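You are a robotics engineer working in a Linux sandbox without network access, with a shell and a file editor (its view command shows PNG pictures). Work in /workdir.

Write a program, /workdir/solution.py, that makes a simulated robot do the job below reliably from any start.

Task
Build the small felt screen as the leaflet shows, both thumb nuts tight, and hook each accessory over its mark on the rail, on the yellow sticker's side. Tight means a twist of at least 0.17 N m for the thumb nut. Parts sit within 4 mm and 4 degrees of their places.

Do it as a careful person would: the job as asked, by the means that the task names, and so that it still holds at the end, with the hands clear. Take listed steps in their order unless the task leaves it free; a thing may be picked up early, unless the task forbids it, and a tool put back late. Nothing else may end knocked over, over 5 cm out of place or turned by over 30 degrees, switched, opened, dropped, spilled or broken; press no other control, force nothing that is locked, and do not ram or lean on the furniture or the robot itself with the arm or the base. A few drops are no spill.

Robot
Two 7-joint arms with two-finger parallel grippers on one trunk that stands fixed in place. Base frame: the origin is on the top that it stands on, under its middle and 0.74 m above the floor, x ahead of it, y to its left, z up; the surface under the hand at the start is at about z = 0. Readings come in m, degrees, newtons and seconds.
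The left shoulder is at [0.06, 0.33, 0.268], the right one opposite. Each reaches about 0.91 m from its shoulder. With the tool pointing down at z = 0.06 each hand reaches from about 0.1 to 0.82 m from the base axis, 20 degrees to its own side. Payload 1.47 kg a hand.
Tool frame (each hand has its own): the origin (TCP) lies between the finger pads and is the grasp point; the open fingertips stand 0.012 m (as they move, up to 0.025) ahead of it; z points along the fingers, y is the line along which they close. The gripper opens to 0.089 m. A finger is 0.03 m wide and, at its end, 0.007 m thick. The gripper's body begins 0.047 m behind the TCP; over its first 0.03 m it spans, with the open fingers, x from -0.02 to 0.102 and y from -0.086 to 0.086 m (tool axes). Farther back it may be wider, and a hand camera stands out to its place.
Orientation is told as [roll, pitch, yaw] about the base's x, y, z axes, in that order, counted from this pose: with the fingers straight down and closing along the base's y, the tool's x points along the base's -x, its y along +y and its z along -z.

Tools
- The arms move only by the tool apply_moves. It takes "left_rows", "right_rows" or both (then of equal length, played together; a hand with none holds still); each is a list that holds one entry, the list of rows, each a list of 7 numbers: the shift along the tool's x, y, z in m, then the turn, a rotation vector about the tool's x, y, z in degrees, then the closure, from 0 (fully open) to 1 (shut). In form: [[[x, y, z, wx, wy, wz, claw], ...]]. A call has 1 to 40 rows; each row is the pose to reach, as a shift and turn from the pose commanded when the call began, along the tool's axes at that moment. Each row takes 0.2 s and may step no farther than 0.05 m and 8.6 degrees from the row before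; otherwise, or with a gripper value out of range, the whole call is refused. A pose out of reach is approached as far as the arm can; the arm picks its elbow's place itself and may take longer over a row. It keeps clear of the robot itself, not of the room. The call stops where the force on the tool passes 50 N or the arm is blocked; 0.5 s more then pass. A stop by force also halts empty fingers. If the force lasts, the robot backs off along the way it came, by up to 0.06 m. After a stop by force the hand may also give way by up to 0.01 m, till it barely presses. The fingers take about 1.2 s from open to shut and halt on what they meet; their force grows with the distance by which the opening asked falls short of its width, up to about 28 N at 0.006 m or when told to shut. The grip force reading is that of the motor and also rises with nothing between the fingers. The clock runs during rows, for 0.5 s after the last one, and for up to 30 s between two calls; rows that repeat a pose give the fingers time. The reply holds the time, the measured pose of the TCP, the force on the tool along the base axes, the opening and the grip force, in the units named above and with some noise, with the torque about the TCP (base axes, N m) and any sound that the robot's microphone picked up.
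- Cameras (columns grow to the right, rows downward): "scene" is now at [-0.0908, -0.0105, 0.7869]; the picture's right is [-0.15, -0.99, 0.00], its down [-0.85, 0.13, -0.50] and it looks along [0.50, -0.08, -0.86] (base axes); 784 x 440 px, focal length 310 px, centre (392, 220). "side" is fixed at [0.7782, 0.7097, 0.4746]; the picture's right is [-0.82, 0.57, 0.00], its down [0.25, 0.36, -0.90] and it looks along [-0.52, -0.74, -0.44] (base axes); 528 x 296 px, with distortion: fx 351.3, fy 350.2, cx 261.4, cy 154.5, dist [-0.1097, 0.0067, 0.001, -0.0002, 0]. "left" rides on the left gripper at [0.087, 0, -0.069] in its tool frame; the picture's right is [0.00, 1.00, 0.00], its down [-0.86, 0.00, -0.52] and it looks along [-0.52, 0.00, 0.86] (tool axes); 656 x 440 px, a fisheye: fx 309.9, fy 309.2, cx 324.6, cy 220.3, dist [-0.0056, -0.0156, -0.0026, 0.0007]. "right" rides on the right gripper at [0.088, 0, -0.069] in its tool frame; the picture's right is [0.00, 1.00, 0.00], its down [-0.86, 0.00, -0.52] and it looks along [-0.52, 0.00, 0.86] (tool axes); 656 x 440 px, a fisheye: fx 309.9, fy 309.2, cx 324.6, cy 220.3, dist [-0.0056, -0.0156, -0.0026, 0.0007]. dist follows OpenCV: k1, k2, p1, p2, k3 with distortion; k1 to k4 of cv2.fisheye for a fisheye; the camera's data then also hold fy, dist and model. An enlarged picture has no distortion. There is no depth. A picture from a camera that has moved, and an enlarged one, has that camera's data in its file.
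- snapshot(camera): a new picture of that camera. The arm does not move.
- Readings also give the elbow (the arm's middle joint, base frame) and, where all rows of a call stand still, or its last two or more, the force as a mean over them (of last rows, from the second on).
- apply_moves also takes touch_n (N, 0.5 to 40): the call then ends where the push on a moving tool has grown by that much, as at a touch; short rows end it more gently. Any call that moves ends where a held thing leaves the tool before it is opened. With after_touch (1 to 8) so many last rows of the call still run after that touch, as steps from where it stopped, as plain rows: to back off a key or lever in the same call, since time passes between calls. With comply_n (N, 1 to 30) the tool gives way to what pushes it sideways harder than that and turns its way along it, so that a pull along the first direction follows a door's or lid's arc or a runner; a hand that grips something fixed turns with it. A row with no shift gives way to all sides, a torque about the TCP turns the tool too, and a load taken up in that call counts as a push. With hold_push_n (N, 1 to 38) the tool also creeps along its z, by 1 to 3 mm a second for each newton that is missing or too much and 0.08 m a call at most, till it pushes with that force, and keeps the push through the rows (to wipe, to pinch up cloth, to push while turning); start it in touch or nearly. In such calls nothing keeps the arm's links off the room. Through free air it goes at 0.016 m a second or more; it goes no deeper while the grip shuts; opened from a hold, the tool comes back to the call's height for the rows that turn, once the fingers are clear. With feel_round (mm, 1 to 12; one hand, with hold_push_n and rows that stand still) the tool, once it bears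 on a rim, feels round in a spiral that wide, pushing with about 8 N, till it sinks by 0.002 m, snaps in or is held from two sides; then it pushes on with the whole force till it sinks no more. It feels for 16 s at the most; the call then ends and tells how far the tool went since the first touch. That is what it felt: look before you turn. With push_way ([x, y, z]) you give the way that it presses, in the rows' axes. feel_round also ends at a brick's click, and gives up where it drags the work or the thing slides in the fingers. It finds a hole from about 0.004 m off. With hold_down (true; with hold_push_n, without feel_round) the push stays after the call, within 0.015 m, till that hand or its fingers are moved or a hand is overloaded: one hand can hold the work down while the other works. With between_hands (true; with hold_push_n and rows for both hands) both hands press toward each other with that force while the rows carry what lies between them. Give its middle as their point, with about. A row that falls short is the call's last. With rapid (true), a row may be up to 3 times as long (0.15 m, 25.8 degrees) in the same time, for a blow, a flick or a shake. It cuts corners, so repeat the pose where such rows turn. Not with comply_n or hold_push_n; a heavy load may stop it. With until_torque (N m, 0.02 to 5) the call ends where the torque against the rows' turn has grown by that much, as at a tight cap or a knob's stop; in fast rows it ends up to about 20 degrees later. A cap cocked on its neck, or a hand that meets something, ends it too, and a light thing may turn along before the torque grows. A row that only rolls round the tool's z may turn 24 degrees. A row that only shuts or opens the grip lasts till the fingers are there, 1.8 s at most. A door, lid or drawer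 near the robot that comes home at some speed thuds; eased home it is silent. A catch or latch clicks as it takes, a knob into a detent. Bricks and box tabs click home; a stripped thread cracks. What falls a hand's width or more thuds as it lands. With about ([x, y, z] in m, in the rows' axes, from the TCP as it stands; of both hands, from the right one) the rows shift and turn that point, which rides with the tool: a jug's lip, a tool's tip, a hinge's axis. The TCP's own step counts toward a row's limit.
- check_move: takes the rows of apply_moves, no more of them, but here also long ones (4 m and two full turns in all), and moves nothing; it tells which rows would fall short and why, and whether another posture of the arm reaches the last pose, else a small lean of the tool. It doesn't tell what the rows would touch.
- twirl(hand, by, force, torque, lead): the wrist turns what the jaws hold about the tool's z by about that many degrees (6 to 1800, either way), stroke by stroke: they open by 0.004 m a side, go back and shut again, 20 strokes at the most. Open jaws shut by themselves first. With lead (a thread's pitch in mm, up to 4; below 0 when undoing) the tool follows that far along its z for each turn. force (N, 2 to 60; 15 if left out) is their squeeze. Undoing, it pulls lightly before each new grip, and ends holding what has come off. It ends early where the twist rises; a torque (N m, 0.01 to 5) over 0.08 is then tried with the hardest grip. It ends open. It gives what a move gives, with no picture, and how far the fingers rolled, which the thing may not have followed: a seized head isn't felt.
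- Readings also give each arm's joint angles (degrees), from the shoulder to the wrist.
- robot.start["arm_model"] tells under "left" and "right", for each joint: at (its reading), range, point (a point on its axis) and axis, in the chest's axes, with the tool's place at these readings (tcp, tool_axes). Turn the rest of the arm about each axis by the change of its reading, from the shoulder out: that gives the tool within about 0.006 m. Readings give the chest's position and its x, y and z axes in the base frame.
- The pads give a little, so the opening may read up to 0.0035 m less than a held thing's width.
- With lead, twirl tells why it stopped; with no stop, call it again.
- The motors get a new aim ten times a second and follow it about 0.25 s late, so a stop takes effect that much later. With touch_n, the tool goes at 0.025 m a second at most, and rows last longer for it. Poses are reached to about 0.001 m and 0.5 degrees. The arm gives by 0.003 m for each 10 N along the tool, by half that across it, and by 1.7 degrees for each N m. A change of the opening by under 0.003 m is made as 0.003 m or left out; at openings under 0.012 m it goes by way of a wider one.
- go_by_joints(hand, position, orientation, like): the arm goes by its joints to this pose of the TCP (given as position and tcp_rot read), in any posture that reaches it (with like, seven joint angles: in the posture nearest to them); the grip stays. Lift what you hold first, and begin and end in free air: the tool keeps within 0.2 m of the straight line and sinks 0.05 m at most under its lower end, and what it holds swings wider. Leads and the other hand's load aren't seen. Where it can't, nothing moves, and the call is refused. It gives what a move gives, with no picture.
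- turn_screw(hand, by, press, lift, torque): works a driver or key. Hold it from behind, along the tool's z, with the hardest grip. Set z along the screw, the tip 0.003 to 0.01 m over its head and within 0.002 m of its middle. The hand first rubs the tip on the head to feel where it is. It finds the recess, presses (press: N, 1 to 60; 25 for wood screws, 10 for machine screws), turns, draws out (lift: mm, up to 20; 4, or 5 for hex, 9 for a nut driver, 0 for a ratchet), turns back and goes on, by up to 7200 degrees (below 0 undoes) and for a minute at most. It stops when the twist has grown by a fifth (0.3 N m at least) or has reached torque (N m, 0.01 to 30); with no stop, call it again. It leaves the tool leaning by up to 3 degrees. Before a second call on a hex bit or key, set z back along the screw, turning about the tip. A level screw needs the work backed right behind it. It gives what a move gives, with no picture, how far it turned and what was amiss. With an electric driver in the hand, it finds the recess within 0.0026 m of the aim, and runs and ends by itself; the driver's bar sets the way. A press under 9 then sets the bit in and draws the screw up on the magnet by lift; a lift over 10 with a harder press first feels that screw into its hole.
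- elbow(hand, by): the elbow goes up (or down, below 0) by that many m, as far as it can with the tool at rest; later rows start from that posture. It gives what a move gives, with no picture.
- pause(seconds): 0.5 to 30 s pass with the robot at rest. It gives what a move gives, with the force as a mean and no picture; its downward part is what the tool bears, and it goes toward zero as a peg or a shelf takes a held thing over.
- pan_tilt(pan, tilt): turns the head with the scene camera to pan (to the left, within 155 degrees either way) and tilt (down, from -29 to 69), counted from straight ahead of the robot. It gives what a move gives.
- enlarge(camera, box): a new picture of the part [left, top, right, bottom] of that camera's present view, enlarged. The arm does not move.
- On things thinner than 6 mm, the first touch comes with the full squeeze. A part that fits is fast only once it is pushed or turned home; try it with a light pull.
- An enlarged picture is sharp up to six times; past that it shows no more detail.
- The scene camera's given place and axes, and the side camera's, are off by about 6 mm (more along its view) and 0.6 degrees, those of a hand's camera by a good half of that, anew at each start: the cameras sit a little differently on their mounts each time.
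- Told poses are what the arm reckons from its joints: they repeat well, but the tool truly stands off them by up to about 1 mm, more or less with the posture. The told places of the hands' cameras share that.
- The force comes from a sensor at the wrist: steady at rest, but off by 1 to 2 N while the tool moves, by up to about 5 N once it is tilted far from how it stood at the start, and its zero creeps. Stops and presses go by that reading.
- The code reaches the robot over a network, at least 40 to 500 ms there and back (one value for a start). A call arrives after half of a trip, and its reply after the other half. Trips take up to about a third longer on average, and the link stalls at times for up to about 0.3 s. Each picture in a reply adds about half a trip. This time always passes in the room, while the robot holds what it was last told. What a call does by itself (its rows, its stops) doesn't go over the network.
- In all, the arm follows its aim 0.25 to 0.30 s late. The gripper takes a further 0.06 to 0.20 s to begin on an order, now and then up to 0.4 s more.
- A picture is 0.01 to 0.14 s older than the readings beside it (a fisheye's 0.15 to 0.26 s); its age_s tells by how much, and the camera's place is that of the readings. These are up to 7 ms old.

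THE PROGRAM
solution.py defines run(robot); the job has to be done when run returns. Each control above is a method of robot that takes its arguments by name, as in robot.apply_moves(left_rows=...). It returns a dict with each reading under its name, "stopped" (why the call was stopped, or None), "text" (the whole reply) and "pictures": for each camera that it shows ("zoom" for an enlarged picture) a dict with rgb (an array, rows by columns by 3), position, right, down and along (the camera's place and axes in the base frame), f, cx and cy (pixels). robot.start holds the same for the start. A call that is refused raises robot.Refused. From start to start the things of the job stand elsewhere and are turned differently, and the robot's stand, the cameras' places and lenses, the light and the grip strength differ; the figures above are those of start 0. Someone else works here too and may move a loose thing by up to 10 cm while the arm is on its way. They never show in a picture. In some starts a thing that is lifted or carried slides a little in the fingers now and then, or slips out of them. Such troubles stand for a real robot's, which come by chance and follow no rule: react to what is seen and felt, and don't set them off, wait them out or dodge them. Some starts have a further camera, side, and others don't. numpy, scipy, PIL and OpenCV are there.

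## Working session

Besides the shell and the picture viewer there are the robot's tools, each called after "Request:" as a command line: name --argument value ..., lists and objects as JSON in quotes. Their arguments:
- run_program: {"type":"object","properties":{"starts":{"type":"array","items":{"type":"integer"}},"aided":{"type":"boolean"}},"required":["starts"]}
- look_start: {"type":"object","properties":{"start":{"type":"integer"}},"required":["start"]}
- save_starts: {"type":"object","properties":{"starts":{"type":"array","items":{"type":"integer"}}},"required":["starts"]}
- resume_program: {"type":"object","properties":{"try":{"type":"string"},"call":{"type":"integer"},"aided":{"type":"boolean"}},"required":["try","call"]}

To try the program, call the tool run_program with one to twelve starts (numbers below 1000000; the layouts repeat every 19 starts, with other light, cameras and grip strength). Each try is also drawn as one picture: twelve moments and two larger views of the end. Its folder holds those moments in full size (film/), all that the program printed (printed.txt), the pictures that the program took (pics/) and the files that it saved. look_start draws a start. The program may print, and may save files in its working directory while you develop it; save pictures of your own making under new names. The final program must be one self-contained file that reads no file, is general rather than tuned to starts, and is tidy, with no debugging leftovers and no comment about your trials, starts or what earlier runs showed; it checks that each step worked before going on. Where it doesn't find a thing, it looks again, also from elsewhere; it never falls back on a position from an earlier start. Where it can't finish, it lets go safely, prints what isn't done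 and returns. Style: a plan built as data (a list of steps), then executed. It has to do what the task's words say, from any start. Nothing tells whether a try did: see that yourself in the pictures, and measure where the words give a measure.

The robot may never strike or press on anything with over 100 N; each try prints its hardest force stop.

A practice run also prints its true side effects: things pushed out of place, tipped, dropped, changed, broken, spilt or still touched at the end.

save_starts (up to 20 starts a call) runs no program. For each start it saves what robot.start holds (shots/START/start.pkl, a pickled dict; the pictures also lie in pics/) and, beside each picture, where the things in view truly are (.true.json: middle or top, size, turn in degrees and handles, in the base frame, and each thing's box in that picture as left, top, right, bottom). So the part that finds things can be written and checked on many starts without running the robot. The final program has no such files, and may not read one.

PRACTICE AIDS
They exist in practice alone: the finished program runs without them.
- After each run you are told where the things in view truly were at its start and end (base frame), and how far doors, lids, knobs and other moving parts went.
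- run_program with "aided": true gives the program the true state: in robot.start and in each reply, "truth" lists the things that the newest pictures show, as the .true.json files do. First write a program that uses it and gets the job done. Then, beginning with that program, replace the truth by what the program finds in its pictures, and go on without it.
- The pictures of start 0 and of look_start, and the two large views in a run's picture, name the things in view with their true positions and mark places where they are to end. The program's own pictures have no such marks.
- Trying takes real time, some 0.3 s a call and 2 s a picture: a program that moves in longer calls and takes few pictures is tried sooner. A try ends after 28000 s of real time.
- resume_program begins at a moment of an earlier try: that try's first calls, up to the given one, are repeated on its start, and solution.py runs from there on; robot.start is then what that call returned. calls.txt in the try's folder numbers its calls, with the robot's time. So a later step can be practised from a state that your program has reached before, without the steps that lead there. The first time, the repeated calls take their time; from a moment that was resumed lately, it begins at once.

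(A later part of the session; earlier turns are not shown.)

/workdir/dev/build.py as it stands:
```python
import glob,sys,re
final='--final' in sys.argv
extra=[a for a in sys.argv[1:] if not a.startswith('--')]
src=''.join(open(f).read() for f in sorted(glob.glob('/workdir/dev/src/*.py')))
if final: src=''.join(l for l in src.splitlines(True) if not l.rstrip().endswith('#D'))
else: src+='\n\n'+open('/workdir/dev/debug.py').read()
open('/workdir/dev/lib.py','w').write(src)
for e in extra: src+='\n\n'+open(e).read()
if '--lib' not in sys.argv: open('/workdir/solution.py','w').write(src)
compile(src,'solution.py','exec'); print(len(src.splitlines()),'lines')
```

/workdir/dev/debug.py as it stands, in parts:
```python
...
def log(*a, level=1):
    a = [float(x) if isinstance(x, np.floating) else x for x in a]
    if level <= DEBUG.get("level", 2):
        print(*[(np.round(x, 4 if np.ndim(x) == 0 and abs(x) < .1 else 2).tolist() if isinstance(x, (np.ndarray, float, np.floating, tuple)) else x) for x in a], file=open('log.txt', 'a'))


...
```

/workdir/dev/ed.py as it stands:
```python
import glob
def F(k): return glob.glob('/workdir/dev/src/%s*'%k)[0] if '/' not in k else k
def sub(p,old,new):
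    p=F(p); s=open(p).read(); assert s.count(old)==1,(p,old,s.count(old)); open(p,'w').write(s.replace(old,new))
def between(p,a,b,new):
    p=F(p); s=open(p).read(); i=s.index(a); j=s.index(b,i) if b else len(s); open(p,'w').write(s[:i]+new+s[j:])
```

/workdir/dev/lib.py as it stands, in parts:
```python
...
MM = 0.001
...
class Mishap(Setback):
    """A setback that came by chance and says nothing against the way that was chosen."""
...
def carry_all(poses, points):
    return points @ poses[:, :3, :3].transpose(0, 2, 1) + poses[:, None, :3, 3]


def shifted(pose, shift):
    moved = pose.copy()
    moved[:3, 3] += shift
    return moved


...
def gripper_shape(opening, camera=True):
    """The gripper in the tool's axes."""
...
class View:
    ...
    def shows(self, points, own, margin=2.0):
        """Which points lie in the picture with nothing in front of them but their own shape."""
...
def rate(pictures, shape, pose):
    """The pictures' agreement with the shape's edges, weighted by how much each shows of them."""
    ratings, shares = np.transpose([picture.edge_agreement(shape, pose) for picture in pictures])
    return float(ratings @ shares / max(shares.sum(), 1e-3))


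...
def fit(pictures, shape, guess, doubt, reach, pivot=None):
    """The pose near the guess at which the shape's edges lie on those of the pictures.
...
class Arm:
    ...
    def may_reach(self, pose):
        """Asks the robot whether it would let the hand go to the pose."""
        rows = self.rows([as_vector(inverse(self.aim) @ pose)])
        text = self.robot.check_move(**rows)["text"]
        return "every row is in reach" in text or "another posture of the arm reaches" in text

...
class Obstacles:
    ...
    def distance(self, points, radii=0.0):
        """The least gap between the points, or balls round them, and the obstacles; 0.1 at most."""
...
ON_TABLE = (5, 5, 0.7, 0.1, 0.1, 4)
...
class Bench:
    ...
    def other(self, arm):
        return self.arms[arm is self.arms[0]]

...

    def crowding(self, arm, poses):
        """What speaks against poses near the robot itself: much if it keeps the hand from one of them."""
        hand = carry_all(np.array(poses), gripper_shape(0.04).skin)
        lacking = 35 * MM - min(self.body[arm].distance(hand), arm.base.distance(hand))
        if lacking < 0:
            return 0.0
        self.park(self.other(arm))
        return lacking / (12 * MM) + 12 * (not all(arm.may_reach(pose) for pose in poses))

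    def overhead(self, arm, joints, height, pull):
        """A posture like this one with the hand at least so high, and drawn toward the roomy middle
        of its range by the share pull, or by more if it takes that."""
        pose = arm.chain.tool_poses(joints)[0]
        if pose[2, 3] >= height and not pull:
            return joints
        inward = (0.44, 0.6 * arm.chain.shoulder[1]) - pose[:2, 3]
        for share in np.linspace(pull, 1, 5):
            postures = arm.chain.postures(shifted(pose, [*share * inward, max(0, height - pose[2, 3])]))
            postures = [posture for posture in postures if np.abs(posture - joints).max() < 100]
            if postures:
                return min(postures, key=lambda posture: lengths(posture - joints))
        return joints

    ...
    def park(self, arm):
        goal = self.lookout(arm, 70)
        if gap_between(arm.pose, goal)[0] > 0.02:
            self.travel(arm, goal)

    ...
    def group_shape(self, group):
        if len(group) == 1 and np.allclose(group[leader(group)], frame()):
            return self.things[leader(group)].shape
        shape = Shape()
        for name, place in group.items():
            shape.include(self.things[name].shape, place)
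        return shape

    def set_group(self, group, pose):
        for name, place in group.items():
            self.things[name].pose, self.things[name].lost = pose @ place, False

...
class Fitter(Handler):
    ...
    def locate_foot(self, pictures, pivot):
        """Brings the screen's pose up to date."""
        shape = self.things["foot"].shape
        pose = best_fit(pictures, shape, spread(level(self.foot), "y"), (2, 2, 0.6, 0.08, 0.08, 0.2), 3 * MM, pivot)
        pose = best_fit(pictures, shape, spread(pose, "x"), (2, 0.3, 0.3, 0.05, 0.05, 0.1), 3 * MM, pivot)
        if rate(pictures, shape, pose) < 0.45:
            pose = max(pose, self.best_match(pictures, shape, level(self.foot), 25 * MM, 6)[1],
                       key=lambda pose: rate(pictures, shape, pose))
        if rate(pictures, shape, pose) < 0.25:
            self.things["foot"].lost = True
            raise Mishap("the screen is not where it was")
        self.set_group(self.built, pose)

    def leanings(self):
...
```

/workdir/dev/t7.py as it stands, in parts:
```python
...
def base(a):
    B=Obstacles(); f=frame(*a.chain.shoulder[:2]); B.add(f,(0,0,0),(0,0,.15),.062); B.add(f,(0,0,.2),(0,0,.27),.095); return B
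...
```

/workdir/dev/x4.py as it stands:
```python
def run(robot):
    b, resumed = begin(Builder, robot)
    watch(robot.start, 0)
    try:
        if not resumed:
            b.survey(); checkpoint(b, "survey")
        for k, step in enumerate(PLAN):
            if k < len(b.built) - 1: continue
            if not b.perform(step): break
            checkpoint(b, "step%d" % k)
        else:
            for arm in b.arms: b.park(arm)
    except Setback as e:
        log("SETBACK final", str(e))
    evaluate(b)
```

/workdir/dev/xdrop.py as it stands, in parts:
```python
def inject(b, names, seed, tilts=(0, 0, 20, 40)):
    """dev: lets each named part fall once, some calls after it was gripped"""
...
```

View /workdir/dev/t.png

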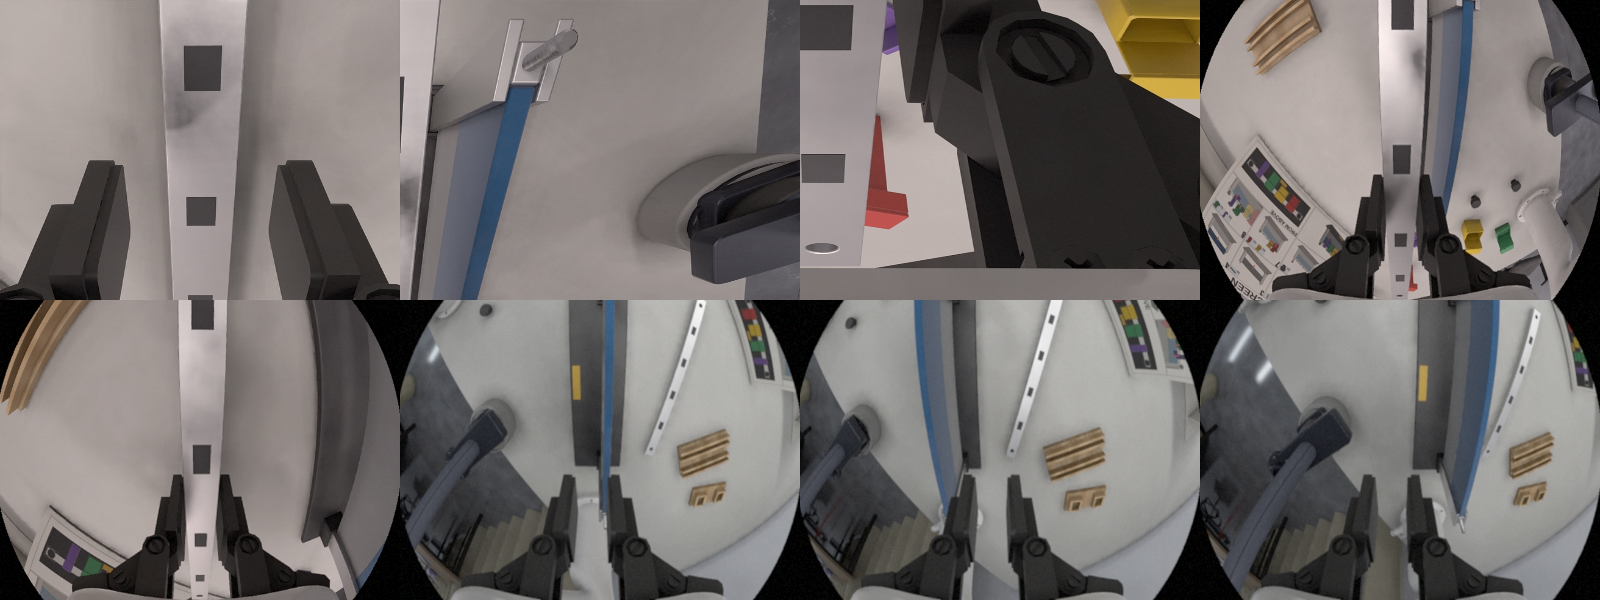

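```bash
cd /workdir/dev; python3 - <<'E'
from ed import *
sub('70','''        if rate(pictures, shape, pose) < 0.25:
            self.things["foot"].lost = True
            raise Mishap("the screen is not where it was")
        self.set_group(self.built, pose)
''','''        screen = self.group_shape(self.built)
        if rate(pictures, shape, pose) > 0.3:
            self.set_group(self.built, pose)
        elif rate(pictures, screen, fit(pictures, screen, self.foot, ON_TABLE, 3 * MM)) < 0.3:
            self.things["foot"].lost = True
            raise Mishap("the screen is not where it was")
        else: log("NOTE foot hidden", rate(pictures, screen, fit(pictures, screen, self.foot, ON_TABLE, 3 * MM)))  #D
''')
sub('70','''"""Brings the screen's pose up to date."""''','''"""Brings the screen's pose up to date, unless too little of the foot shows."""''')
between('50','    def crowding(','    def overhead(','''    def crowding(self, arm, poses):
        """What speaks against poses near the robot itself: that it keeps the hand from one of
        them, or from going a little farther back."""
        hand = carry_all(np.array(poses), gripper_shape(0.04).skin)
        if min(self.body[arm].distance(hand), arm.base.distance(hand)) > 40 * MM:
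            return 0
        self.park(self.other(arm))
        return next((cost for cost, back in ((12, 0), (2, 10 * MM))
                     if not all(arm.may_reach(shifted(pose, (-back, 0, 0))) for pose in poses)), 0)

''')
E
python3 build.py x4.py; python3 mock.py 12 2 9 | cut -c1-170; cat mock.py | head -50
```

```text
2328 lines
12 ok  20s 488 por:0.0 por:0.9 par:0.0 pal:0.0 rar:0.5 nul:0.9 cur:6.5 nur:5.5 nur:0.9 pol:1.5 cul:1.3 hol:1.4 dir:2.3
 2 ok  10s 272 por:0.0 por:0.4 par:0.0 par:0.0 rar:0.6 nur:0.9 nur:1.4 por:6.9 cur:1.3 hor:2.5 dir:6.0 dir:1.3
 9 ok  13s ['post holder'] por:0.0 por:1.0 par:0.0 par:0.0 ral:0.5 nur:0.9 nur:7.4 nur:1.2 por:2.3 cul:1.3 hor:1.4 dil:6.9 dir:1.3
"""kinematic mock: plans the whole job on the true poses, no vision"""
import sys,pickle,json,glob,time,os; sys.path.insert(0,'/workdir/dev')
import lib
from lib import *
LOG=[]
def mlog(*a,level=1): LOG.append(' '.join(str(np.round(x,3).tolist() if isinstance(x,(np.ndarray,float)) else x) for x in a))
lib.log=mlog; lib.dump=lambda *a:None; lib.print=lambda *a:None
lib.fit=lambda pictures,shape,guess,*a,**k:guess; lib.best_fit=lambda pictures,shape,guesses,*a:guesses[0]
lib.rate=lib.likeness=lambda *a:1.0
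class Fake:
    class Refused(Exception): pass
    def __init__(s,start):
        s.start=start; s.ch={k:Chain(start,k) for k in('left','right')}
        s.j={k:np.array(start[k+'_joint angles'],float) for k in s.ch}; s.w={k:.0888 for k in s.ch}; s.n=0; s.b=None; s.path=0
    def reply(s,stopped=None):
        s.n+=1; r={'stopped':stopped,'fingers rolled':2100}
        for k in s.ch:
            p=s.ch[k].tool_poses(s.j[k])[0]
            r.update({k+'_position':p[:3,3],k+'_tcp_rot':Rotation.from_matrix((p@FINGERS_DOWN)[:3,:3]).as_euler('xyz',degrees=True),k+'_joint angles':s.j[k],k+'_force':[0,0,0],k+'_torque':[0,0,0],k+'_width':s.w[k]})
        return r
    def track(s,k,pose):
        c=s.ch[k]; j=s.j[k].copy()
        for _ in range(4):
            links=c.links(j)[0]; tool=links[6]@c.tool
            ax=np.einsum('jab,jb->ja',links[:,:3,:3],c.axes); pt=np.einsum('jab,jb->ja',links[:,:3,:3],c.points)+links[:,:3,3]
            e=np.r_[pose[:3,3]-tool[:3,3],.2*Rotation.from_matrix(pose[:3,:3]@tool[:3,:3].T).as_rotvec()]
            J=np.c_[np.cross(ax,tool[:3,3]-pt),.2*ax].T
            j=np.clip(j+np.degrees(J.T@np.linalg.solve(J@J.T+1e-6*np.eye(6),e)),c.limits[:,0],c.limits[:,1])
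        s.j[k]=j
    def apply_moves(s,**kw):
        k='left' if 'left_rows' in kw else 'right'; rows=kw[k+'_rows'][0]; p0=s.ch[k].tool_poses(s.j[k])[0]
        caller=sys._getframe(4).f_code.co_name
        touch=caller in('level_on','press_home','set_down') and kw.get('touch_n') and sys._getframe(3).f_locals.get('rest')==0
        arm=next(a for a in s.b.arms if a.side==k)
        for r in rows[::3]+rows[-1:]: s.track(k,arm.aim@nudge(np.r_[r[:3],np.radians(r[3:6])]))
        if touch: s.track(k,raised(s.ch[k].tool_poses(s.j[k])[0],4*MM))
        s.w[k]=(s.w[k] if arm.load else s.b.choice.grip.width) if rows[-1][6]==1 else (1-rows[-1][6])*.0888
        return s.reply('touch' if touch else None)
    def go_by_joints(s,hand,like,**k): s.j[hand]=np.array(like); return s.reply()
    def check_move(s,**kw):
        k='left' if 'left_rows' in kw else 'right'; r=kw[k+'_rows'][0][-1]; arm=next(a for a in s.b.arms if a.side==k)
        p=arm.aim@nudge(np.r_[r[:3],np.radians(r[3:6])]); s.asked=getattr(s,'asked',0)+1
        return {'text':'every row is in reach' if min(lengths((p[:3,3]-c.shoulder)[:2]) for c in s.ch.values())>.107 else 'no'}
    def twirl(s,hand,**k): s.w[hand]=.036; return s.reply('rose to the torque')
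Arm.photograph=lambda *a,**k:None
class Dry(Builder):
    def best_match(s,pictures,shape,guess,*a,**k): return 1.0,guess
    def grasp(s,arm,thing,grip): s.choice=Choice(grip=grip); Builder.grasp(arm,thing,grip)
    def inspect(s,group,guess,rests,distance): return guess
def layout(n):
```

```bash
cd /workdir/dev; cat xcfg.py xdrop.py; grep -h "SLIPPED" ../runs/0{22,24,26,28,29,30,31,32,33,34,35,36,40,41}*/log.txt | cut -c1-170
```

```text
DROPS, SEED, UNTIL, CALLS = ["first post", "second post", "grey panel", "blue panel", "rail"], 0, 5, (2, 5)
def inject(b, names, seed, tilts=(0, 0, 20, 40)):
    """dev: lets each named part fall once, some calls after it was gripped"""
    rng = np.random.default_rng(seed)
    plan = {n: int(rng.integers(*CALLS)) for n in names}
    plain, busy = Arm.call, []
    def call(arm, control, **k):
        stopped = plain(arm, control, **k)
        name = arm.load and next((n for n in plan if arm.load.name.endswith(n)), None)
        if name and not busy and control != "twirl":
            plan[name] -= 1
            if plan[name] <= 0:
                del plan[name]; busy.append(1)
                try:
                    thing, arm.load = arm.load, None
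                    lean = rng.choice(tilts) * (carry(arm.pose @ arm.hold, thing.shape.corners())[:, 2].min() > 0.06)
                    if lean:
                        axis = [1, 0] if "panel" not in name and name != "rail" and rng.uniform() < .5 else [0, 1] if "panel" not in name and name != "rail" else [1, 0]
                        arm.move(arm.aim @ nudge(np.r_[0, 0, 0, np.radians(lean) * rng.choice([-1, 1]) * np.array(axis), 0]))
                    log("NOTE DROP", thing.name, "lean", lean, show(arm.pose @ arm.hold))
                    arm.open_to(arm.width + 14 * MM); arm.closure = 1.0
                    arm.load = thing
                    arm.play(np.zeros((3, 6)))
                finally:
                    busy.clear()
        return stopped
    Arm.call = call


def run(robot):
    b, resumed = begin(Builder, robot)
    watch(robot.start, 0)
    seed = int(abs(DEBUG["start"]["pictures"]["right"]["f"]) * 1000 + SEED)
    inject(b, DROPS, seed)
    try:
        if not resumed:
            b.survey(); checkpoint(b, "survey")
        for k, step in enumerate(PLAN[:UNTIL]):
            if k < len(b.built) - 1: continue
            if not b.perform(step): break
            checkpoint(b, "step%d" % k)
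        b.finish()
    except Setback as e:
        log("SETBACK final", str(e))
    evaluate(b)
SLIPPED pen cup (246.1 -130.7 210.5 | -0.24 -0.12 119.78) from (287.3 279.5 0.0 | 0.06 -0.02 117.68)
SLIPPED first post after 2.2 s (262.3 -336.7 51.2 | -0.03 -0.02 58.87) from (262.2 -337.8 11.7 | -0.03 -0.02 58.87)
SLIPPED card pocket after 1.9 s (216.2 15.1 27.8 | -0.00 0.10 174.44) from (216.0 15.4 0.1 | -0.00 -0.00 174.44)
SLIPPED clip dish after 3.8 s (198.2 429.9 143.3 | -1.22 0.68 175.60) from (168.0 413.8 0.1 | 0.02 -0.01 175.76)
SLIPPED headset hook after 22.4 s (277.2 -128.7 149.8 | -0.20 -0.28 -93.56) from (284.8 -129.2 108.5 | -0.04 -0.02 -94.34)
SLIPPED rail after 2.5 s (377.9 -37.9 31.0 | -0.10 -0.07 83.51) from (377.8 -37.6 0.4 | 0.00 -0.07 83.61)
SLIPPED first post after 2.3 s (491.8 -400.5 51.1 | -0.10 0.08 66.39) from (491.8 -400.3 11.7 | -0.10 0.08 66.39)
SLIPPED pen cup after 4.6 s (421.1 353.4 115.6 | 0.12 -0.01 -116.52) from (420.5 353.3 -0.3 | 0.12 -0.01 -116.52)
SLIPPED rail after 4.1 s (371.2 -11.6 193.6 | -0.22 -0.20 87.85) from (370.9 -11.8 0.5 | -0.02 -0.00 87.75)
SLIPPED rail after 3.7 s (389.2 44.1 115.8 | 0.19 -0.28 -93.18) from (389.2 43.9 0.5 | -0.01 -0.08 -93.08)
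SLIPPED clip dish after 5.2 s (434.0 251.3 141.8 | 0.10 0.27 -81.98) from (428.2 436.5 -0.3 | 0.09 -0.03 -6.58)grep: ../runs/033*/log.txt: No such file or directory
```

```bash
cd /workdir/dev; cat > xcfg.py <<'E'
SEED, UNTIL, CALLS, COUNT = 1, 11, (1, 5), 3
KINDS = ["first post", "second post", "grey panel", "blue panel", "rail", "first nut", "second nut", "pen cup", "card pocket", "clip dish", "headset hook"]
E
python3 - <<'E'
from ed import *
sub('/workdir/dev/xdrop.py','inject(b, DROPS, seed)','inject(b, list(np.random.default_rng(seed).choice(KINDS, COUNT, replace=False)), seed, (0,))')
E
python3 build.py xcfg.py xdrop.py
```

```text
2361 lines
```

Request:
run_program --starts '[112,113,114,115,116,117,118,59,74,107,104,120]' --aided true

```text
start 112: the program ran to its end; ended at 3647 s after 1527 calls; force stops 0; side effects: none; picture: runs/044_start112/film.png
truly, at the start (base frame, m): screen foot middle [0.317, 0.039, 0.016], turned -88.0 degrees; grooved post middle [0.303, -0.352, 0.101], turned -83.0 degrees; grooved post middle [0.372, -0.344, 0.101], turned -83.0 degrees; grey felt panel middle [0.309, -0.24, 0.045], turned 13.0 degrees; blue felt panel middle [0.298, -0.193, 0.045], turned 13.0 degrees; top rail middle [0.429, 0.027, 0.007], turned -94.0 degrees; pen cup middle [0.402, 0.362, 0.047], turned -116.0 degrees; card pocket middle [0.216, 0.031, 0.034], turned 175.0 degrees; clip dish middle [0.171, 0.437, 0.027], turned 176.0 degrees; headset hook middle [0.51, 0.194, 0.037], turned -17.0 degrees; thumb nut middle [0.132, 0.129, 0.011], turned 121.0 degrees; thumb nut middle [0.418, 0.498, 0.011], turned -5.0 degrees; panel holder middle [0.304, -0.217, 0.014], turned -77.0 degrees; leaflet middle [0.663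, 0.073, 0.133], turned -91.0 degrees; post holder middle [0.338, -0.348, 0.014], turned -83.0 degrees
truly, at the end (base frame, m): screen foot middle [0.317, 0.039, 0.016], turned -88.0 degrees; grooved post middle [0.414, -0.322, 0.03], turned -69.0 degrees; grooved post middle [0.325, 0.189, 0.099], turned -88.0 degrees; grey felt panel middle [0.309, -0.24, 0.045], turned 13.0 degrees; blue felt panel middle [0.298, -0.193, 0.045], turned 13.0 degrees; top rail middle [0.429, 0.027, 0.007], turned -94.0 degrees; pen cup middle [0.402, 0.362, 0.047], turned -116.0 degrees; card pocket middle [0.216, 0.031, 0.034], turned 175.0 degrees; clip dish middle [0.171, 0.437, 0.027], turned 176.0 degrees; headset hook middle [0.51, 0.194, 0.037], turned -17.0 degrees; thumb nut middle [0.132, 0.129, 0.011], turned 121.0 degrees; thumb nut middle [0.418, 0.498, 0.011], turned -5.0 degrees
post at +150 mm along the foot: the first post slipped out of the fingers
post at +150 mm along the foot: the post is not to be seen
post at +150 mm along the foot: the post is not to be seen
post at +150 mm along the foot: the post is not to be seen
post at +150 mm along the foot: the post is not to be seen
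post at +150 mm along the foot: the post is not to be seen
post at +150 mm along the foot: there is no free way for the right hand
there is no free way for the right hand

start 113: the program ran to its end; ended at 1969 s after 1093 calls; force stops 0; side effects: none; picture: runs/044_start113/film.png
truly, at the start (base frame, m): screen foot middle [0.344, -0.09, 0.016], turned -96.0 degrees; grooved post middle [0.188, -0.484, 0.101], turned -83.0 degrees; grooved post middle [0.257, -0.476, 0.101], turned -83.0 degrees; grey felt panel middle [0.382, -0.363, 0.045], turned -1.0 degrees; blue felt panel middle [0.383, -0.315, 0.045], turned -1.0 degrees; top rail middle [0.199, -0.066, 0.007], turned -98.0 degrees; pen cup middle [0.4, 0.292, 0.047], turned -12.0 degrees; card pocket middle [0.179, 0.233, 0.034], turned -76.0 degrees; clip dish middle [0.47, 0.166, 0.027], turned 120.0 degrees; headset hook middle [0.274, 0.196, 0.037], turned -148.0 degrees; thumb nut middle [0.51, -0.091, 0.011], turned -23.0 degrees; thumb nut middle [0.481, 0.071, 0.011], turned -116.0 degrees; panel holder middle [0.382, -0.339, 0.014], turned -91.0 degrees; leaflet middle [0.663, -0.014, 0.133], turned -92.0 degrees; post holder middle [0.222, -0.48, 0.014], turned -83.0 degrees
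truly, at the end (base frame, m): screen foot middle [0.344, -0.09, 0.016], turned -96.0 degrees; grooved post middle [0.341, -0.241, 0.099], turned -97.0 degrees; grooved post middle [0.372, 0.057, 0.099], turned -97.0 degrees; grey felt panel middle [0.357, -0.091, 0.065], turned -96.0 degrees; blue felt panel middle [0.357, -0.091, 0.131], turned -96.0 degrees; top rail middle [0.357, -0.091, 0.172], turned 84.0 degrees; pen cup middle [0.347, 0.006, 0.135], turned -96.0 degrees; card pocket middle [0.345, -0.059, 0.148], turned -96.0 degrees; clip dish middle [0.331, -0.121, 0.155], turned -96.0 degrees; headset hook middle [0.325, -0.185, 0.145], turned -96.0 degrees; thumb nut middle [0.341, -0.241, 0.19], turned -48.0 degrees; thumb nut middle [0.372, 0.057, 0.19], turned 40.0 degrees
post at +150 mm along the foot: the first post slipped out of the fingers
blue panel at +0 mm along the foot: the blue panel slipped out of the fingers
headset hook at +96 mm along the foot: the headset hook slipped out of the fingers
solution.py:2092: UserWarning: Gimbal lock detected. Setting third angle to zero since it is not possible to uniquely determine all angles.
  self.take(choice)

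start 114: the program ran to its end; ended at 1779 s after 983 calls; force stops 0; side effects: none; picture: runs/044_start114/film.png
truly, at the start (base frame, m): screen foot middle [0.315, -0.002, 0.016], turned -94.0 degrees; grooved post middle [0.405, -0.431, 0.101], turned -70.0 degrees; grooved post middle [0.47, -0.407, 0.101], turned -70.0 degrees; grey felt panel middle [0.376, -0.324, 0.045], turned 0.0 degrees; blue felt panel middle [0.376, -0.276, 0.045], turned 0.0 degrees; top rail middle [0.411, -0.079, 0.007], turned -89.0 degrees; pen cup middle [0.554, 0.354, 0.047], turned 100.0 degrees; card pocket middle [0.16, 0.014, 0.034], turned 38.0 degrees; clip dish middle [0.216, 0.302, 0.027], turned -62.0 degrees; headset hook middle [0.507, 0.272, 0.037], turned -69.0 degrees; thumb nut middle [0.167, 0.129, 0.011], turned 93.0 degrees; thumb nut middle [0.331, 0.392, 0.011], turned 13.0 degrees; leaflet middle [0.592, -0.033, 0.133], turned -88.0 degrees; panel holder middle [0.376, -0.3, 0.014], turned -90.0 degrees; post holder middle [0.438, -0.419, 0.014], turned -70.0 degrees
truly, at the end (base frame, m): screen foot middle [0.315, -0.002, 0.016], turned -94.0 degrees; grooved post middle [0.338, 0.147, 0.099], turned 85.0 degrees; grooved post middle [0.316, -0.153, 0.099], turned -95.0 degrees; grey felt panel middle [0.327, -0.003, 0.065], turned 86.0 degrees; blue felt panel middle [0.327, -0.002, 0.131], turned 86.0 degrees; top rail middle [0.327, -0.002, 0.172], turned 86.0 degrees; pen cup middle [0.316, 0.095, 0.135], turned -94.0 degrees; card pocket middle [0.315, 0.029, 0.148], turned -94.0 degrees; clip dish middle [0.303, -0.033, 0.155], turned -94.0 degrees; headset hook middle [0.298, -0.096, 0.145], turned -94.0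 degrees; thumb nut middle [0.338, 0.147, 0.19], turned 123.0 degrees; thumb nut middle [0.316, -0.153, 0.19], turned 136.0 degrees
post at -150 mm along the foot: the first post slipped out of the fingers
blue panel at +0 mm along the foot: the blue panel slipped out of the fingers
headset hook at +96 mm along the foot: the headset hook slipped out of the fingers

start 115: the program ran to its end; ended at 2865 s after 1495 calls; force stops 0; side effects: none; picture: runs/044_start115/film.png
truly, at the start (base frame, m): screen foot middle [0.329, -0.377, 0.016], turned -91.0 degrees; grooved post middle [0.637, -0.652, 0.101], turned -23.0 degrees; grooved post middle [0.664, -0.587, 0.101], turned -23.0 degrees; grey felt panel middle [0.683, -0.437, 0.045], turned 57.0 degrees; blue felt panel middle [0.643, -0.411, 0.045], turned 57.0 degrees; top rail middle [0.507, -0.243, 0.007], turned -46.0 degrees; pen cup middle [0.275, 0.089, 0.047], turned 64.0 degrees; card pocket middle [0.446, -0.083, 0.034], turned 155.0 degrees; clip dish middle [0.157, -0.135, 0.027], turned 177.0 degrees; headset hook middle [0.287, -0.07, 0.037], turned -116.0 degrees; thumb nut middle [0.344, 0.025, 0.011], turned 49.0 degrees; thumb nut middle [0.167, 0.017, 0.011], turned 33.0 degrees; leaflet middle [0.624, -0.038, 0.133], turned -47.0 degrees; panel holder middle [0.663, -0.424, 0.014], turned -33.0 degrees; post holder middle [0.65, -0.62, 0.014], turned -23.0 degrees
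truly, at the end (base frame, m): screen foot middle [0.329, -0.377, 0.016], turned -91.0 degrees; grooved post middle [0.431, -0.465, 0.022], turned -33.0 degrees; grooved post middle [0.343, -0.227, 0.099], turned 89.0 degrees; grey felt panel middle [0.683, -0.437, 0.045], turned 57.0 degrees; blue felt panel middle [0.643, -0.411, 0.045], turned 57.0 degrees; top rail middle [0.507, -0.243, 0.007], turned -46.0 degrees; pen cup middle [0.275, 0.089, 0.047], turned 64.0 degrees; card pocket middle [0.446, -0.083, 0.034], turned 155.0 degrees; clip dish middle [0.157, -0.135, 0.027], turned 177.0 degrees; headset hook middle [0.287, -0.07, 0.037], turned -116.0 degrees; thumb nut middle [0.344, 0.025, 0.011], turned 49.0 degrees; thumb nut middle [0.167, 0.017, 0.011], turned 33.0 degrees
post at -150 mm along the foot: the first post slipped out of the fingers
post at -150 mm along the foot: the second post is not where it was
post at -150 mm along the foot: the right hand fell short (stopped in row 3 (right hand): the force on the tool changed by as much as was asked; the commanded pose now lies on the row's line, as far along as the tool got)
post at -150 mm along the foot: the right hand fell short (stopped in row 3 (right hand): the force on the tool changed by as much as was asked; the commanded pose now lies on the row's line, as far along as the tool got)
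post at -150 mm along the foot: there is no free way for the left hand
post at -150 mm along the foot: the first post is not where it was
post at +150 mm along the foot: the second post is not where it was
post at +150 mm along the foot: the second post is not where it was
post at +150 mm along the foot: the second post is not where it was
post at +150 mm along the foot: the second post is not where it was
post at +150 mm along the foot: the second post is not where it was
post at +150 mm along the foot: the second post is not where it was
post at +150 mm along the foot: the second post is not where it was

start 116: the program ran to its end; ended at 875 s after 459 calls; force stops 0; side effects: none; picture: runs/044_start116/film.png
truly, at the start (base frame, m): screen foot middle [0.403, -0.203, 0.016], turned -45.0 degrees; grooved post middle [0.605, -0.539, 0.101], turned -63.0 degrees; grooved post middle [0.667, -0.507, 0.101], turned -63.0 degrees; grey felt panel middle [0.694, -0.354, 0.045], turned 41.0 degrees; blue felt panel middle [0.662, -0.318, 0.045], turned 41.0 degrees; top rail middle [0.35, -0.395, 0.007], turned -17.0 degrees; pen cup middle [0.288, 0.092, 0.047], turned 113.0 degrees; card pocket middle [0.17, -0.289, 0.034], turned 41.0 degrees; clip dish middle [0.116, 0.04, 0.027], turned 55.0 degrees; headset hook middle [0.167, 0.185, 0.037], turned 128.0 degrees; thumb nut middle [0.507, -0.09, 0.011], turned -130.0 degrees; thumb nut middle [0.157, -0.068, 0.011], turned -84.0 degrees; leaflet middle [0.631, 0.011, 0.133], turned -47.0 degrees; panel holder middle [0.678, -0.336, 0.014], turned -49.0 degrees
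truly, at the end (base frame, m): screen foot middle [0.403, -0.203, 0.016], turned -45.0 degrees; grooved post middle [0.306, -0.088, 0.099], turned -45.0 degrees; grooved post middle [0.704, -0.433, 0.027], turned -15.0 degrees; grey felt panel middle [0.694, -0.355, 0.045], turned 41.0 degrees; blue felt panel middle [0.662, -0.318, 0.045], turned 41.0 degrees; top rail middle [0.35, -0.395, 0.007], turned -17.0 degrees; pen cup middle [0.288, 0.092, 0.047], turned 113.0 degrees; card pocket middle [0.17, -0.289, 0.034], turned 41.0 degrees; clip dish middle [0.116, 0.04, 0.027], turned 55.0 degrees; headset hook middle [0.167, 0.185, 0.037], turned 128.0 degrees; thumb nut middle [0.507, -0.09, 0.011], turned -130.0 degrees; thumb nut middle [0.157, -0.068, 0.011], turned -84.0 degrees
post at +150 mm along the foot: the first post slipped out of the fingers
post at +150 mm along the foot: the post is out of reach
post at +150 mm along the foot: the post is out of reach
post at +150 mm along the foot: the post is out of reach
post at +150 mm along the foot: the post is out of reach
post at +150 mm along the foot: the post is out of reach
post at +150 mm along the foot: the post is out of reach

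start 117: the program ran to its end; ended at 2253 s after 1289 calls; force stops 0; side effects: none; picture: runs/044_start117/film.png
truly, at the start (base frame, m): screen foot middle [0.28, -0.033, 0.016], turned -94.0 degrees; grooved post middle [0.359, -0.45, 0.101], turned -59.0 degrees; grooved post middle [0.419, -0.415, 0.101], turned -59.0 degrees; grey felt panel middle [0.305, -0.294, 0.045], turned -1.0 degrees; blue felt panel middle [0.306, -0.246, 0.045], turned -1.0 degrees; top rail middle [0.433, -0.036, 0.007], turned -91.0 degrees; pen cup middle [0.4, 0.192, 0.047], turned -36.0 degrees; card pocket middle [0.532, 0.366, 0.034], turned -173.0 degrees; clip dish middle [0.4, 0.388, 0.027], turned 157.0 degrees; headset hook middle [0.505, 0.02, 0.037], turned 11.0 degrees; thumb nut middle [0.145, 0.288, 0.011], turned 39.0 degrees; thumb nut middle [0.136, 0.096, 0.011], turned -179.0 degrees; panel holder middle [0.305, -0.27, 0.014], turned -91.0 degrees; post holder middle [0.389, -0.433, 0.014], turned -59.0 degrees; leaflet middle [0.644, -0.006, 0.133], turned -88.0 degrees
truly, at the end (base frame, m): screen foot middle [0.28, -0.033, 0.016], turned -94.0 degrees; grooved post middle [0.303, 0.116, 0.099], turned 86.0 degrees; grooved post middle [0.43, -0.409, 0.101], turned -59.0 degrees; grey felt panel middle [0.305, -0.294, 0.045], turned -1.0 degrees; blue felt panel middle [0.306, -0.246, 0.045], turned -1.0 degrees; top rail middle [0.433, -0.036, 0.007], turned -91.0 degrees; pen cup middle [0.4, 0.192, 0.047], turned -36.0 degrees; card pocket middle [0.532, 0.366, 0.034], turned -173.0 degrees; clip dish middle [0.4, 0.388, 0.027], turned 157.0 degrees; headset hook middle [0.505, 0.02, 0.037], turned 11.0 degrees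; thumb nut middle [0.145, 0.288, 0.011], turned 39.0 degrees; thumb nut middle [0.136, 0.096, 0.011], turned -179.0 degrees
post at -150 mm along the foot: the first post slipped out of the fingers
post at -150 mm along the foot: the second post is not where it was
post at -150 mm along the foot: there is no free way for the right hand
post at +150 mm along the foot: the second post is not where it was
post at +150 mm along the foot: the post is not to be seen
post at +150 mm along the foot: the post is not to be seen
post at +150 mm along the foot: there is no free way for the right hand
post at +150 mm along the foot: there is no free way for the right hand
post at +150 mm along the foot: there is no free way for the right hand
post at +150 mm along the foot: there is no free way for the right hand
there is no free way for the right hand

start 118: the program ran to its end; ended at 1994 s after 1093 calls; force stops 0; side effects: none; picture: runs/044_start118/film.png
truly, at the start (base frame, m): screen foot middle [0.207, -0.043, 0.016], turned 119.0 degrees; grooved post middle [0.365, -0.422, 0.101], turned -103.0 degrees; grooved post middle [0.433, -0.438, 0.101], turned -103.0 degrees; grey felt panel middle [0.482, -0.326, 0.045], turned 16.0 degrees; blue felt panel middle [0.469, -0.28, 0.045], turned 16.0 degrees; top rail middle [0.389, 0.043, 0.007], turned -93.0 degrees; pen cup middle [0.307, 0.288, 0.047], turned 118.0 degrees; card pocket middle [0.131, 0.198, 0.034], turned -174.0 degrees; clip dish middle [0.426, 0.413, 0.027], turned -7.0 degrees; headset hook middle [0.468, 0.216, 0.037], turned -149.0 degrees; thumb nut middle [0.45, -0.054, 0.011], turned 105.0 degrees; thumb nut middle [0.501, 0.046, 0.011], turned 127.0 degrees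; leaflet middle [0.648, 0.084, 0.133], turned -90.0 degrees; panel holder middle [0.476, -0.303, 0.014], turned -74.0 degrees; post holder middle [0.399, -0.43, 0.014], turned -103.0 degrees
truly, at the end (base frame, m): screen foot middle [0.207, -0.043, 0.016], turned 119.0 degrees; grooved post middle [0.343, -0.438, 0.104], turned -100.0 degrees; grooved post middle [0.27, -0.18, 0.099], turned -60.0 degrees; grey felt panel middle [0.482, -0.326, 0.045], turned 16.0 degrees; blue felt panel middle [0.469, -0.28, 0.045], turned 16.0 degrees; top rail middle [0.389, 0.043, 0.007], turned -93.0 degrees; pen cup middle [0.307, 0.288, 0.047], turned 118.0 degrees; card pocket middle [0.131, 0.198, 0.034], turned -174.0 degrees; clip dish middle [0.426, 0.413, 0.027], turned -7.0 degrees; headset hook middle [0.468, 0.216, 0.037], turned -149.0 degrees; thumb nut middle [0.45, -0.054, 0.011], turned 105.0 degrees; thumb nut middle [0.501, 0.046, 0.011], turned 127.0 degrees
post at -150 mm along the foot: the first post slipped out of the fingers
post at +150 mm along the foot: the post is not to be seen
post at +150 mm along the foot: the post is not to be seen
post at +150 mm along the foot: the post is not to be seen
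post at +150 mm along the foot: there is no free way for the left hand
post at +150 mm along the foot: there is no free way for the left hand
post at +150 mm along the foot: there is no free way for the left hand
post at +150 mm along the foot: there is no free way for the left hand
there is no free way for the left hand

start 59: the program ran to its end; ended at 2587 s after 1373 calls; force stops 0; side effects: none; picture: runs/044_start59/film.png
truly, at the start (base frame, m): screen foot middle [0.403, -0.203, 0.016], turned -45.0 degrees; grooved post middle [0.605, -0.539, 0.101], turned -63.0 degrees; grooved post middle [0.667, -0.507, 0.101], turned -63.0 degrees; grey felt panel middle [0.694, -0.354, 0.045], turned 41.0 degrees; blue felt panel middle [0.662, -0.318, 0.045], turned 41.0 degrees; top rail middle [0.35, -0.395, 0.007], turned -17.0 degrees; pen cup middle [0.288, 0.092, 0.047], turned 113.0 degrees; card pocket middle [0.17, -0.289, 0.034], turned 41.0 degrees; clip dish middle [0.116, 0.04, 0.027], turned 55.0 degrees; headset hook middle [0.167, 0.185, 0.037], turned 128.0 degrees; thumb nut middle [0.507, -0.09, 0.011], turned -130.0 degrees; thumb nut middle [0.157, -0.068, 0.011], turned -84.0 degrees; leaflet middle [0.631, 0.011, 0.133], turned -47.0 degrees; panel holder middle [0.678, -0.336, 0.014], turned -49.0 degrees; post holder middle [0.636, -0.523, 0.014], turned -63.0 degrees
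truly, at the end (base frame, m): screen foot middle [0.403, -0.203, 0.016], turned -45.0 degrees; grooved post middle [0.306, -0.088, 0.099], turned -46.0 degrees; grooved post middle [0.517, -0.301, 0.099], turned -46.0 degrees; grey felt panel middle [0.411, -0.194, 0.065], turned -45.0 degrees; blue felt panel middle [0.411, -0.194, 0.131], turned -45.0 degrees; top rail middle [0.411, -0.194, 0.172], turned 135.0 degrees; pen cup middle [0.33, -0.138, 0.135], turned -45.0 degrees; card pocket middle [0.38, -0.183, 0.148], turned -45.0 degrees; clip dish middle [0.418, -0.233, 0.155], turned -45.0 degrees; headset hook middle [0.463, -0.278, 0.145], turned -45.0 degrees; thumb nut middle [0.517, -0.301, 0.19], turned -106.0 degrees; thumb nut middle [0.306, -0.088, 0.19], turned 179.0 degrees
post at +150 mm along the foot: the first post slipped out of the fingers
blue panel at +0 mm along the foot: the blue panel slipped out of the fingers
headset hook at +96 mm along the foot: the headset hook slipped out of the fingers
headset hook at +96 mm along the foot: there is no free way for the left hand
headset hook at +96 mm along the foot: there is no free way for the left hand

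start 74: the program ran to its end; ended at 2580 s after 1396 calls; force stops 0; side effects: none; picture: runs/044_start74/film.png
truly, at the start (base frame, m): screen foot middle [0.317, 0.039, 0.016], turned -88.0 degrees; grooved post middle [0.303, -0.352, 0.101], turned -83.0 degrees; grooved post middle [0.372, -0.344, 0.101], turned -83.0 degrees; grey felt panel middle [0.309, -0.24, 0.045], turned 14.0 degrees; blue felt panel middle [0.298, -0.193, 0.045], turned 14.0 degrees; top rail middle [0.429, 0.028, 0.007], turned -94.0 degrees; pen cup middle [0.402, 0.363, 0.047], turned -116.0 degrees; card pocket middle [0.216, 0.031, 0.034], turned 175.0 degrees; clip dish middle [0.171, 0.437, 0.027], turned 176.0 degrees; headset hook middle [0.51, 0.194, 0.037], turned -17.0 degrees; thumb nut middle [0.131, 0.129, 0.011], turned 121.0 degrees; thumb nut middle [0.418, 0.498, 0.011], turned -5.0 degrees; leaflet middle [0.663, 0.074, 0.133], turned -91.0 degrees; panel holder middle [0.304, -0.217, 0.014], turned -76.0 degrees; post holder middle [0.338, -0.348, 0.014], turned -83.0 degrees
truly, at the end (base frame, m): screen foot middle [0.317, 0.039, 0.016], turned -88.0 degrees; grooved post middle [0.264, -0.296, 0.072], turned -129.0 degrees; grooved post middle [0.325, 0.19, 0.099], turned -89.0 degrees; grey felt panel middle [0.309, -0.238, 0.045], turned 14.0 degrees; blue felt panel middle [0.298, -0.193, 0.045], turned 14.0 degrees; top rail middle [0.429, 0.028, 0.007], turned -94.0 degrees; pen cup middle [0.402, 0.363, 0.047], turned -116.0 degrees; card pocket middle [0.216, 0.031, 0.034], turned 175.0 degrees; clip dish middle [0.171, 0.437, 0.027], turned 176.0 degrees; headset hook middle [0.51, 0.194, 0.037], turned -17.0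 degrees; thumb nut middle [0.131, 0.129, 0.011], turned 121.0 degrees; thumb nut middle [0.418, 0.498, 0.011], turned -5.0 degrees
post at +150 mm along the foot: the first post slipped out of the fingers
post at +150 mm along the foot: the post is not to be seen
post at +150 mm along the foot: the post is not to be seen
post at +150 mm along the foot: there is no free way for the right hand
post at +150 mm along the foot: the post is not to be seen
post at +150 mm along the foot: the post is not to be seen
post at +150 mm along the foot: the first post is not where it was

start 107: the program ran to its end; ended at 1960 s after 1444 calls; force stops 0; side effects: none; picture: runs/044_start107/film.png
truly, at the start (base frame, m): screen foot middle [0.18, -0.012, 0.016], turned -97.0 degrees; grooved post middle [0.428, -0.372, 0.101], turned -114.0 degrees; grooved post middle [0.492, -0.401, 0.101], turned -114.0 degrees; grey felt panel middle [0.363, -0.269, 0.045], turned -2.0 degrees; blue felt panel middle [0.365, -0.221, 0.045], turned -2.0 degrees; top rail middle [0.371, -0.012, 0.007], turned -92.0 degrees; pen cup middle [0.281, 0.227, 0.047], turned -44.0 degrees; card pocket middle [0.394, 0.224, 0.034], turned 70.0 degrees; clip dish middle [0.335, 0.328, 0.027], turned 123.0 degrees; headset hook middle [0.499, 0.341, 0.037], turned -12.0 degrees; thumb nut middle [0.204, 0.234, 0.011], turned -122.0 degrees; thumb nut middle [0.483, 0.088, 0.011], turned 69.0 degrees; panel holder middle [0.364, -0.245, 0.014], turned -92.0 degrees; leaflet middle [0.67, -0.061, 0.133], turned -92.0 degrees; post holder middle [0.46, -0.387, 0.014], turned -114.0 degrees
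truly, at the end (base frame, m): screen foot middle [0.18, -0.012, 0.016], turned -97.0 degrees; grooved post middle [0.21, 0.135, 0.099], turned 82.0 degrees; grooved post middle [0.174, -0.163, 0.099], turned -98.0 degrees; grey felt panel middle [0.192, -0.014, 0.065], turned 83.0 degrees; blue felt panel middle [0.192, -0.014, 0.131], turned 83.0 degrees; top rail middle [0.192, -0.015, 0.172], turned 84.0 degrees; pen cup middle [0.184, 0.082, 0.135], turned -96.0 degrees; card pocket middle [0.181, 0.018, 0.148], turned -96.0 degrees; clip dish middle [0.166, -0.044, 0.155], turned -96.0 degrees; headset hook middle [0.158, -0.107, 0.145], turned -96.0 degrees; thumb nut middle [0.174, -0.163, 0.19], turned -94.0 degrees; thumb nut middle [0.21, 0.135, 0.19], turned -85.0 degrees
post at -150 mm along the foot: the first post slipped out of the fingers
blue panel at +0 mm along the foot: the blue panel slipped out of the fingers
headset hook at +96 mm along the foot: the headset hook slipped out of the fingers
headset hook at +96 mm along the foot: the left hand fell short (out of reach)

start 104: the program ran to its end; ended at 2922 s after 1664 calls; force stops 0; side effects: none; picture: runs/044_start104/film.png
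truly, at the start (base frame, m): screen foot middle [0.236, -0.055, 0.016], turned -120.0 degrees; grooved post middle [0.355, -0.441, 0.101], turned -114.0 degrees; grooved post middle [0.419, -0.47, 0.101], turned -114.0 degrees; grey felt panel middle [0.392, -0.334, 0.045], turned -10.0 degrees; blue felt panel middle [0.4, -0.287, 0.045], turned -10.0 degrees; top rail middle [0.468, -0.061, 0.007], turned -108.0 degrees; pen cup middle [0.511, 0.343, 0.047], turned 125.0 degrees; card pocket middle [0.27, 0.27, 0.034], turned -33.0 degrees; clip dish middle [0.179, 0.376, 0.027], turned -3.0 degrees; headset hook middle [0.42, 0.193, 0.037], turned -166.0 degrees; thumb nut middle [0.231, 0.172, 0.011], turned -177.0 degrees; thumb nut middle [0.123, 0.191, 0.011], turned -63.0 degrees; panel holder middle [0.396, -0.311, 0.014], turned -100.0 degrees; leaflet middle [0.667, 0.0, 0.133], turned -88.0 degrees; post holder middle [0.387, -0.455, 0.014], turned -114.0 degrees
truly, at the end (base frame, m): screen foot middle [0.219, -0.088, 0.016], turned -124.0 degrees; grooved post middle [0.292, -0.371, 0.024], turned -138.0 degrees; grooved post middle [0.15, -0.199, 0.045], turned 56.0 degrees; grey felt panel middle [0.321, -0.15, 0.033], turned -135.0 degrees; blue felt panel middle [0.401, -0.287, 0.045], turned -12.0 degrees; top rail middle [0.468, -0.061, 0.007], turned -108.0 degrees; pen cup middle [0.511, 0.343, 0.047], turned 125.0 degrees; card pocket middle [0.27, 0.27, 0.034], turned -33.0 degrees; clip dish middle [0.179, 0.376, 0.027], turned -3.0 degrees; headset hook middle [0.42, 0.193, 0.037], turned -166.0 degrees; thumb nut middle [0.231, 0.172, 0.011], turned -177.0 degrees; thumb nut middle [0.123, 0.191, 0.011], turned -63.0 degrees
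post at -150 mm along the foot: the first post slipped out of the fingers
post at +150 mm along the foot: the second post is not where it was
post at +150 mm along the foot: the post is not to be seen
post at +150 mm along the foot: the post is not to be seen
post at +150 mm along the foot: the post is not to be seen
post at +150 mm along the foot: the post is not to be seen
grey panel at +0 mm along the foot: the grey panel does not bear on the posts
grey panel at +0 mm along the foot: the grey panel does not bear on the posts
grey panel at +0 mm along the foot: the grey panel does not bear on the posts
grey panel at +0 mm along the foot: the grey panel does not bear on the posts
grey panel at +0 mm along the foot: the grey panel does not bear on the posts
grey panel at +0 mm along the foot: the grey panel does not bear on the posts
grey panel at +0 mm along the foot: the grey panel does not bear on the posts

start 120: the program ran to its end; ended at 2267 s after 1506 calls; force stops 0; side effects: none; picture: runs/044_start120/film.png
truly, at the start (base frame, m): screen foot middle [0.231, -0.066, 0.016], turned -98.0 degrees; grooved post middle [0.261, -0.436, 0.101], turned -61.0 degrees; grooved post middle [0.322, -0.402, 0.101], turned -61.0 degrees; grey felt panel middle [0.395, -0.322, 0.045], turned 0.0 degrees; blue felt panel middle [0.395, -0.274, 0.045], turned 0.0 degrees; top rail middle [0.435, -0.098, 0.007], turned -127.0 degrees; pen cup middle [0.29, 0.381, 0.047], turned 19.0 degrees; card pocket middle [0.483, 0.359, 0.034], turned 53.0 degrees; clip dish middle [0.251, 0.268, 0.027], turned -118.0 degrees; headset hook middle [0.445, 0.162, 0.037], turned 175.0 degrees; thumb nut middle [0.36, 0.407, 0.011], turned 75.0 degrees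; thumb nut middle [0.435, 0.075, 0.011], turned -122.0 degrees; panel holder middle [0.395, -0.298, 0.014], turned -90.0 degrees; leaflet middle [0.664, -0.009, 0.133], turned -89.0 degrees; post holder middle [0.292, -0.419, 0.014], turned -61.0 degrees
truly, at the end (base frame, m): screen foot middle [0.231, -0.066, 0.016], turned -98.0 degrees; grooved post middle [0.221, -0.215, 0.099], turned -99.0 degrees; grooved post middle [0.265, 0.081, 0.099], turned -99.0 degrees; grey felt panel middle [0.244, -0.067, 0.065], turned 82.0 degrees; blue felt panel middle [0.244, -0.067, 0.131], turned 82.0 degrees; top rail middle [0.243, -0.067, 0.172], turned -98.0 degrees; pen cup middle [0.239, 0.031, 0.135], turned -98.0 degrees; card pocket middle [0.234, -0.033, 0.148], turned -98.0 degrees; clip dish middle [0.217, -0.095, 0.155], turned -98.0 degrees; headset hook middle [0.208, -0.159, 0.145], turned -98.0 degrees; thumb nut middle [0.221, -0.215, 0.19], turned -65.0 degrees; thumb nut middle [0.265, 0.081, 0.19], turned 25.0 degrees
post at +150 mm along the foot: the first post slipped out of the fingers
blue panel at +0 mm along the foot: the blue panel slipped out of the fingers
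blue panel at +0 mm along the foot: the blue panel is not where it was
blue panel at +0 mm along the foot: the blue panel is not where it was
blue panel at +0 mm along the foot: the blue panel is not where it was
headset hook at +96 mm along the foot: the headset hook slipped out of the fingers
```

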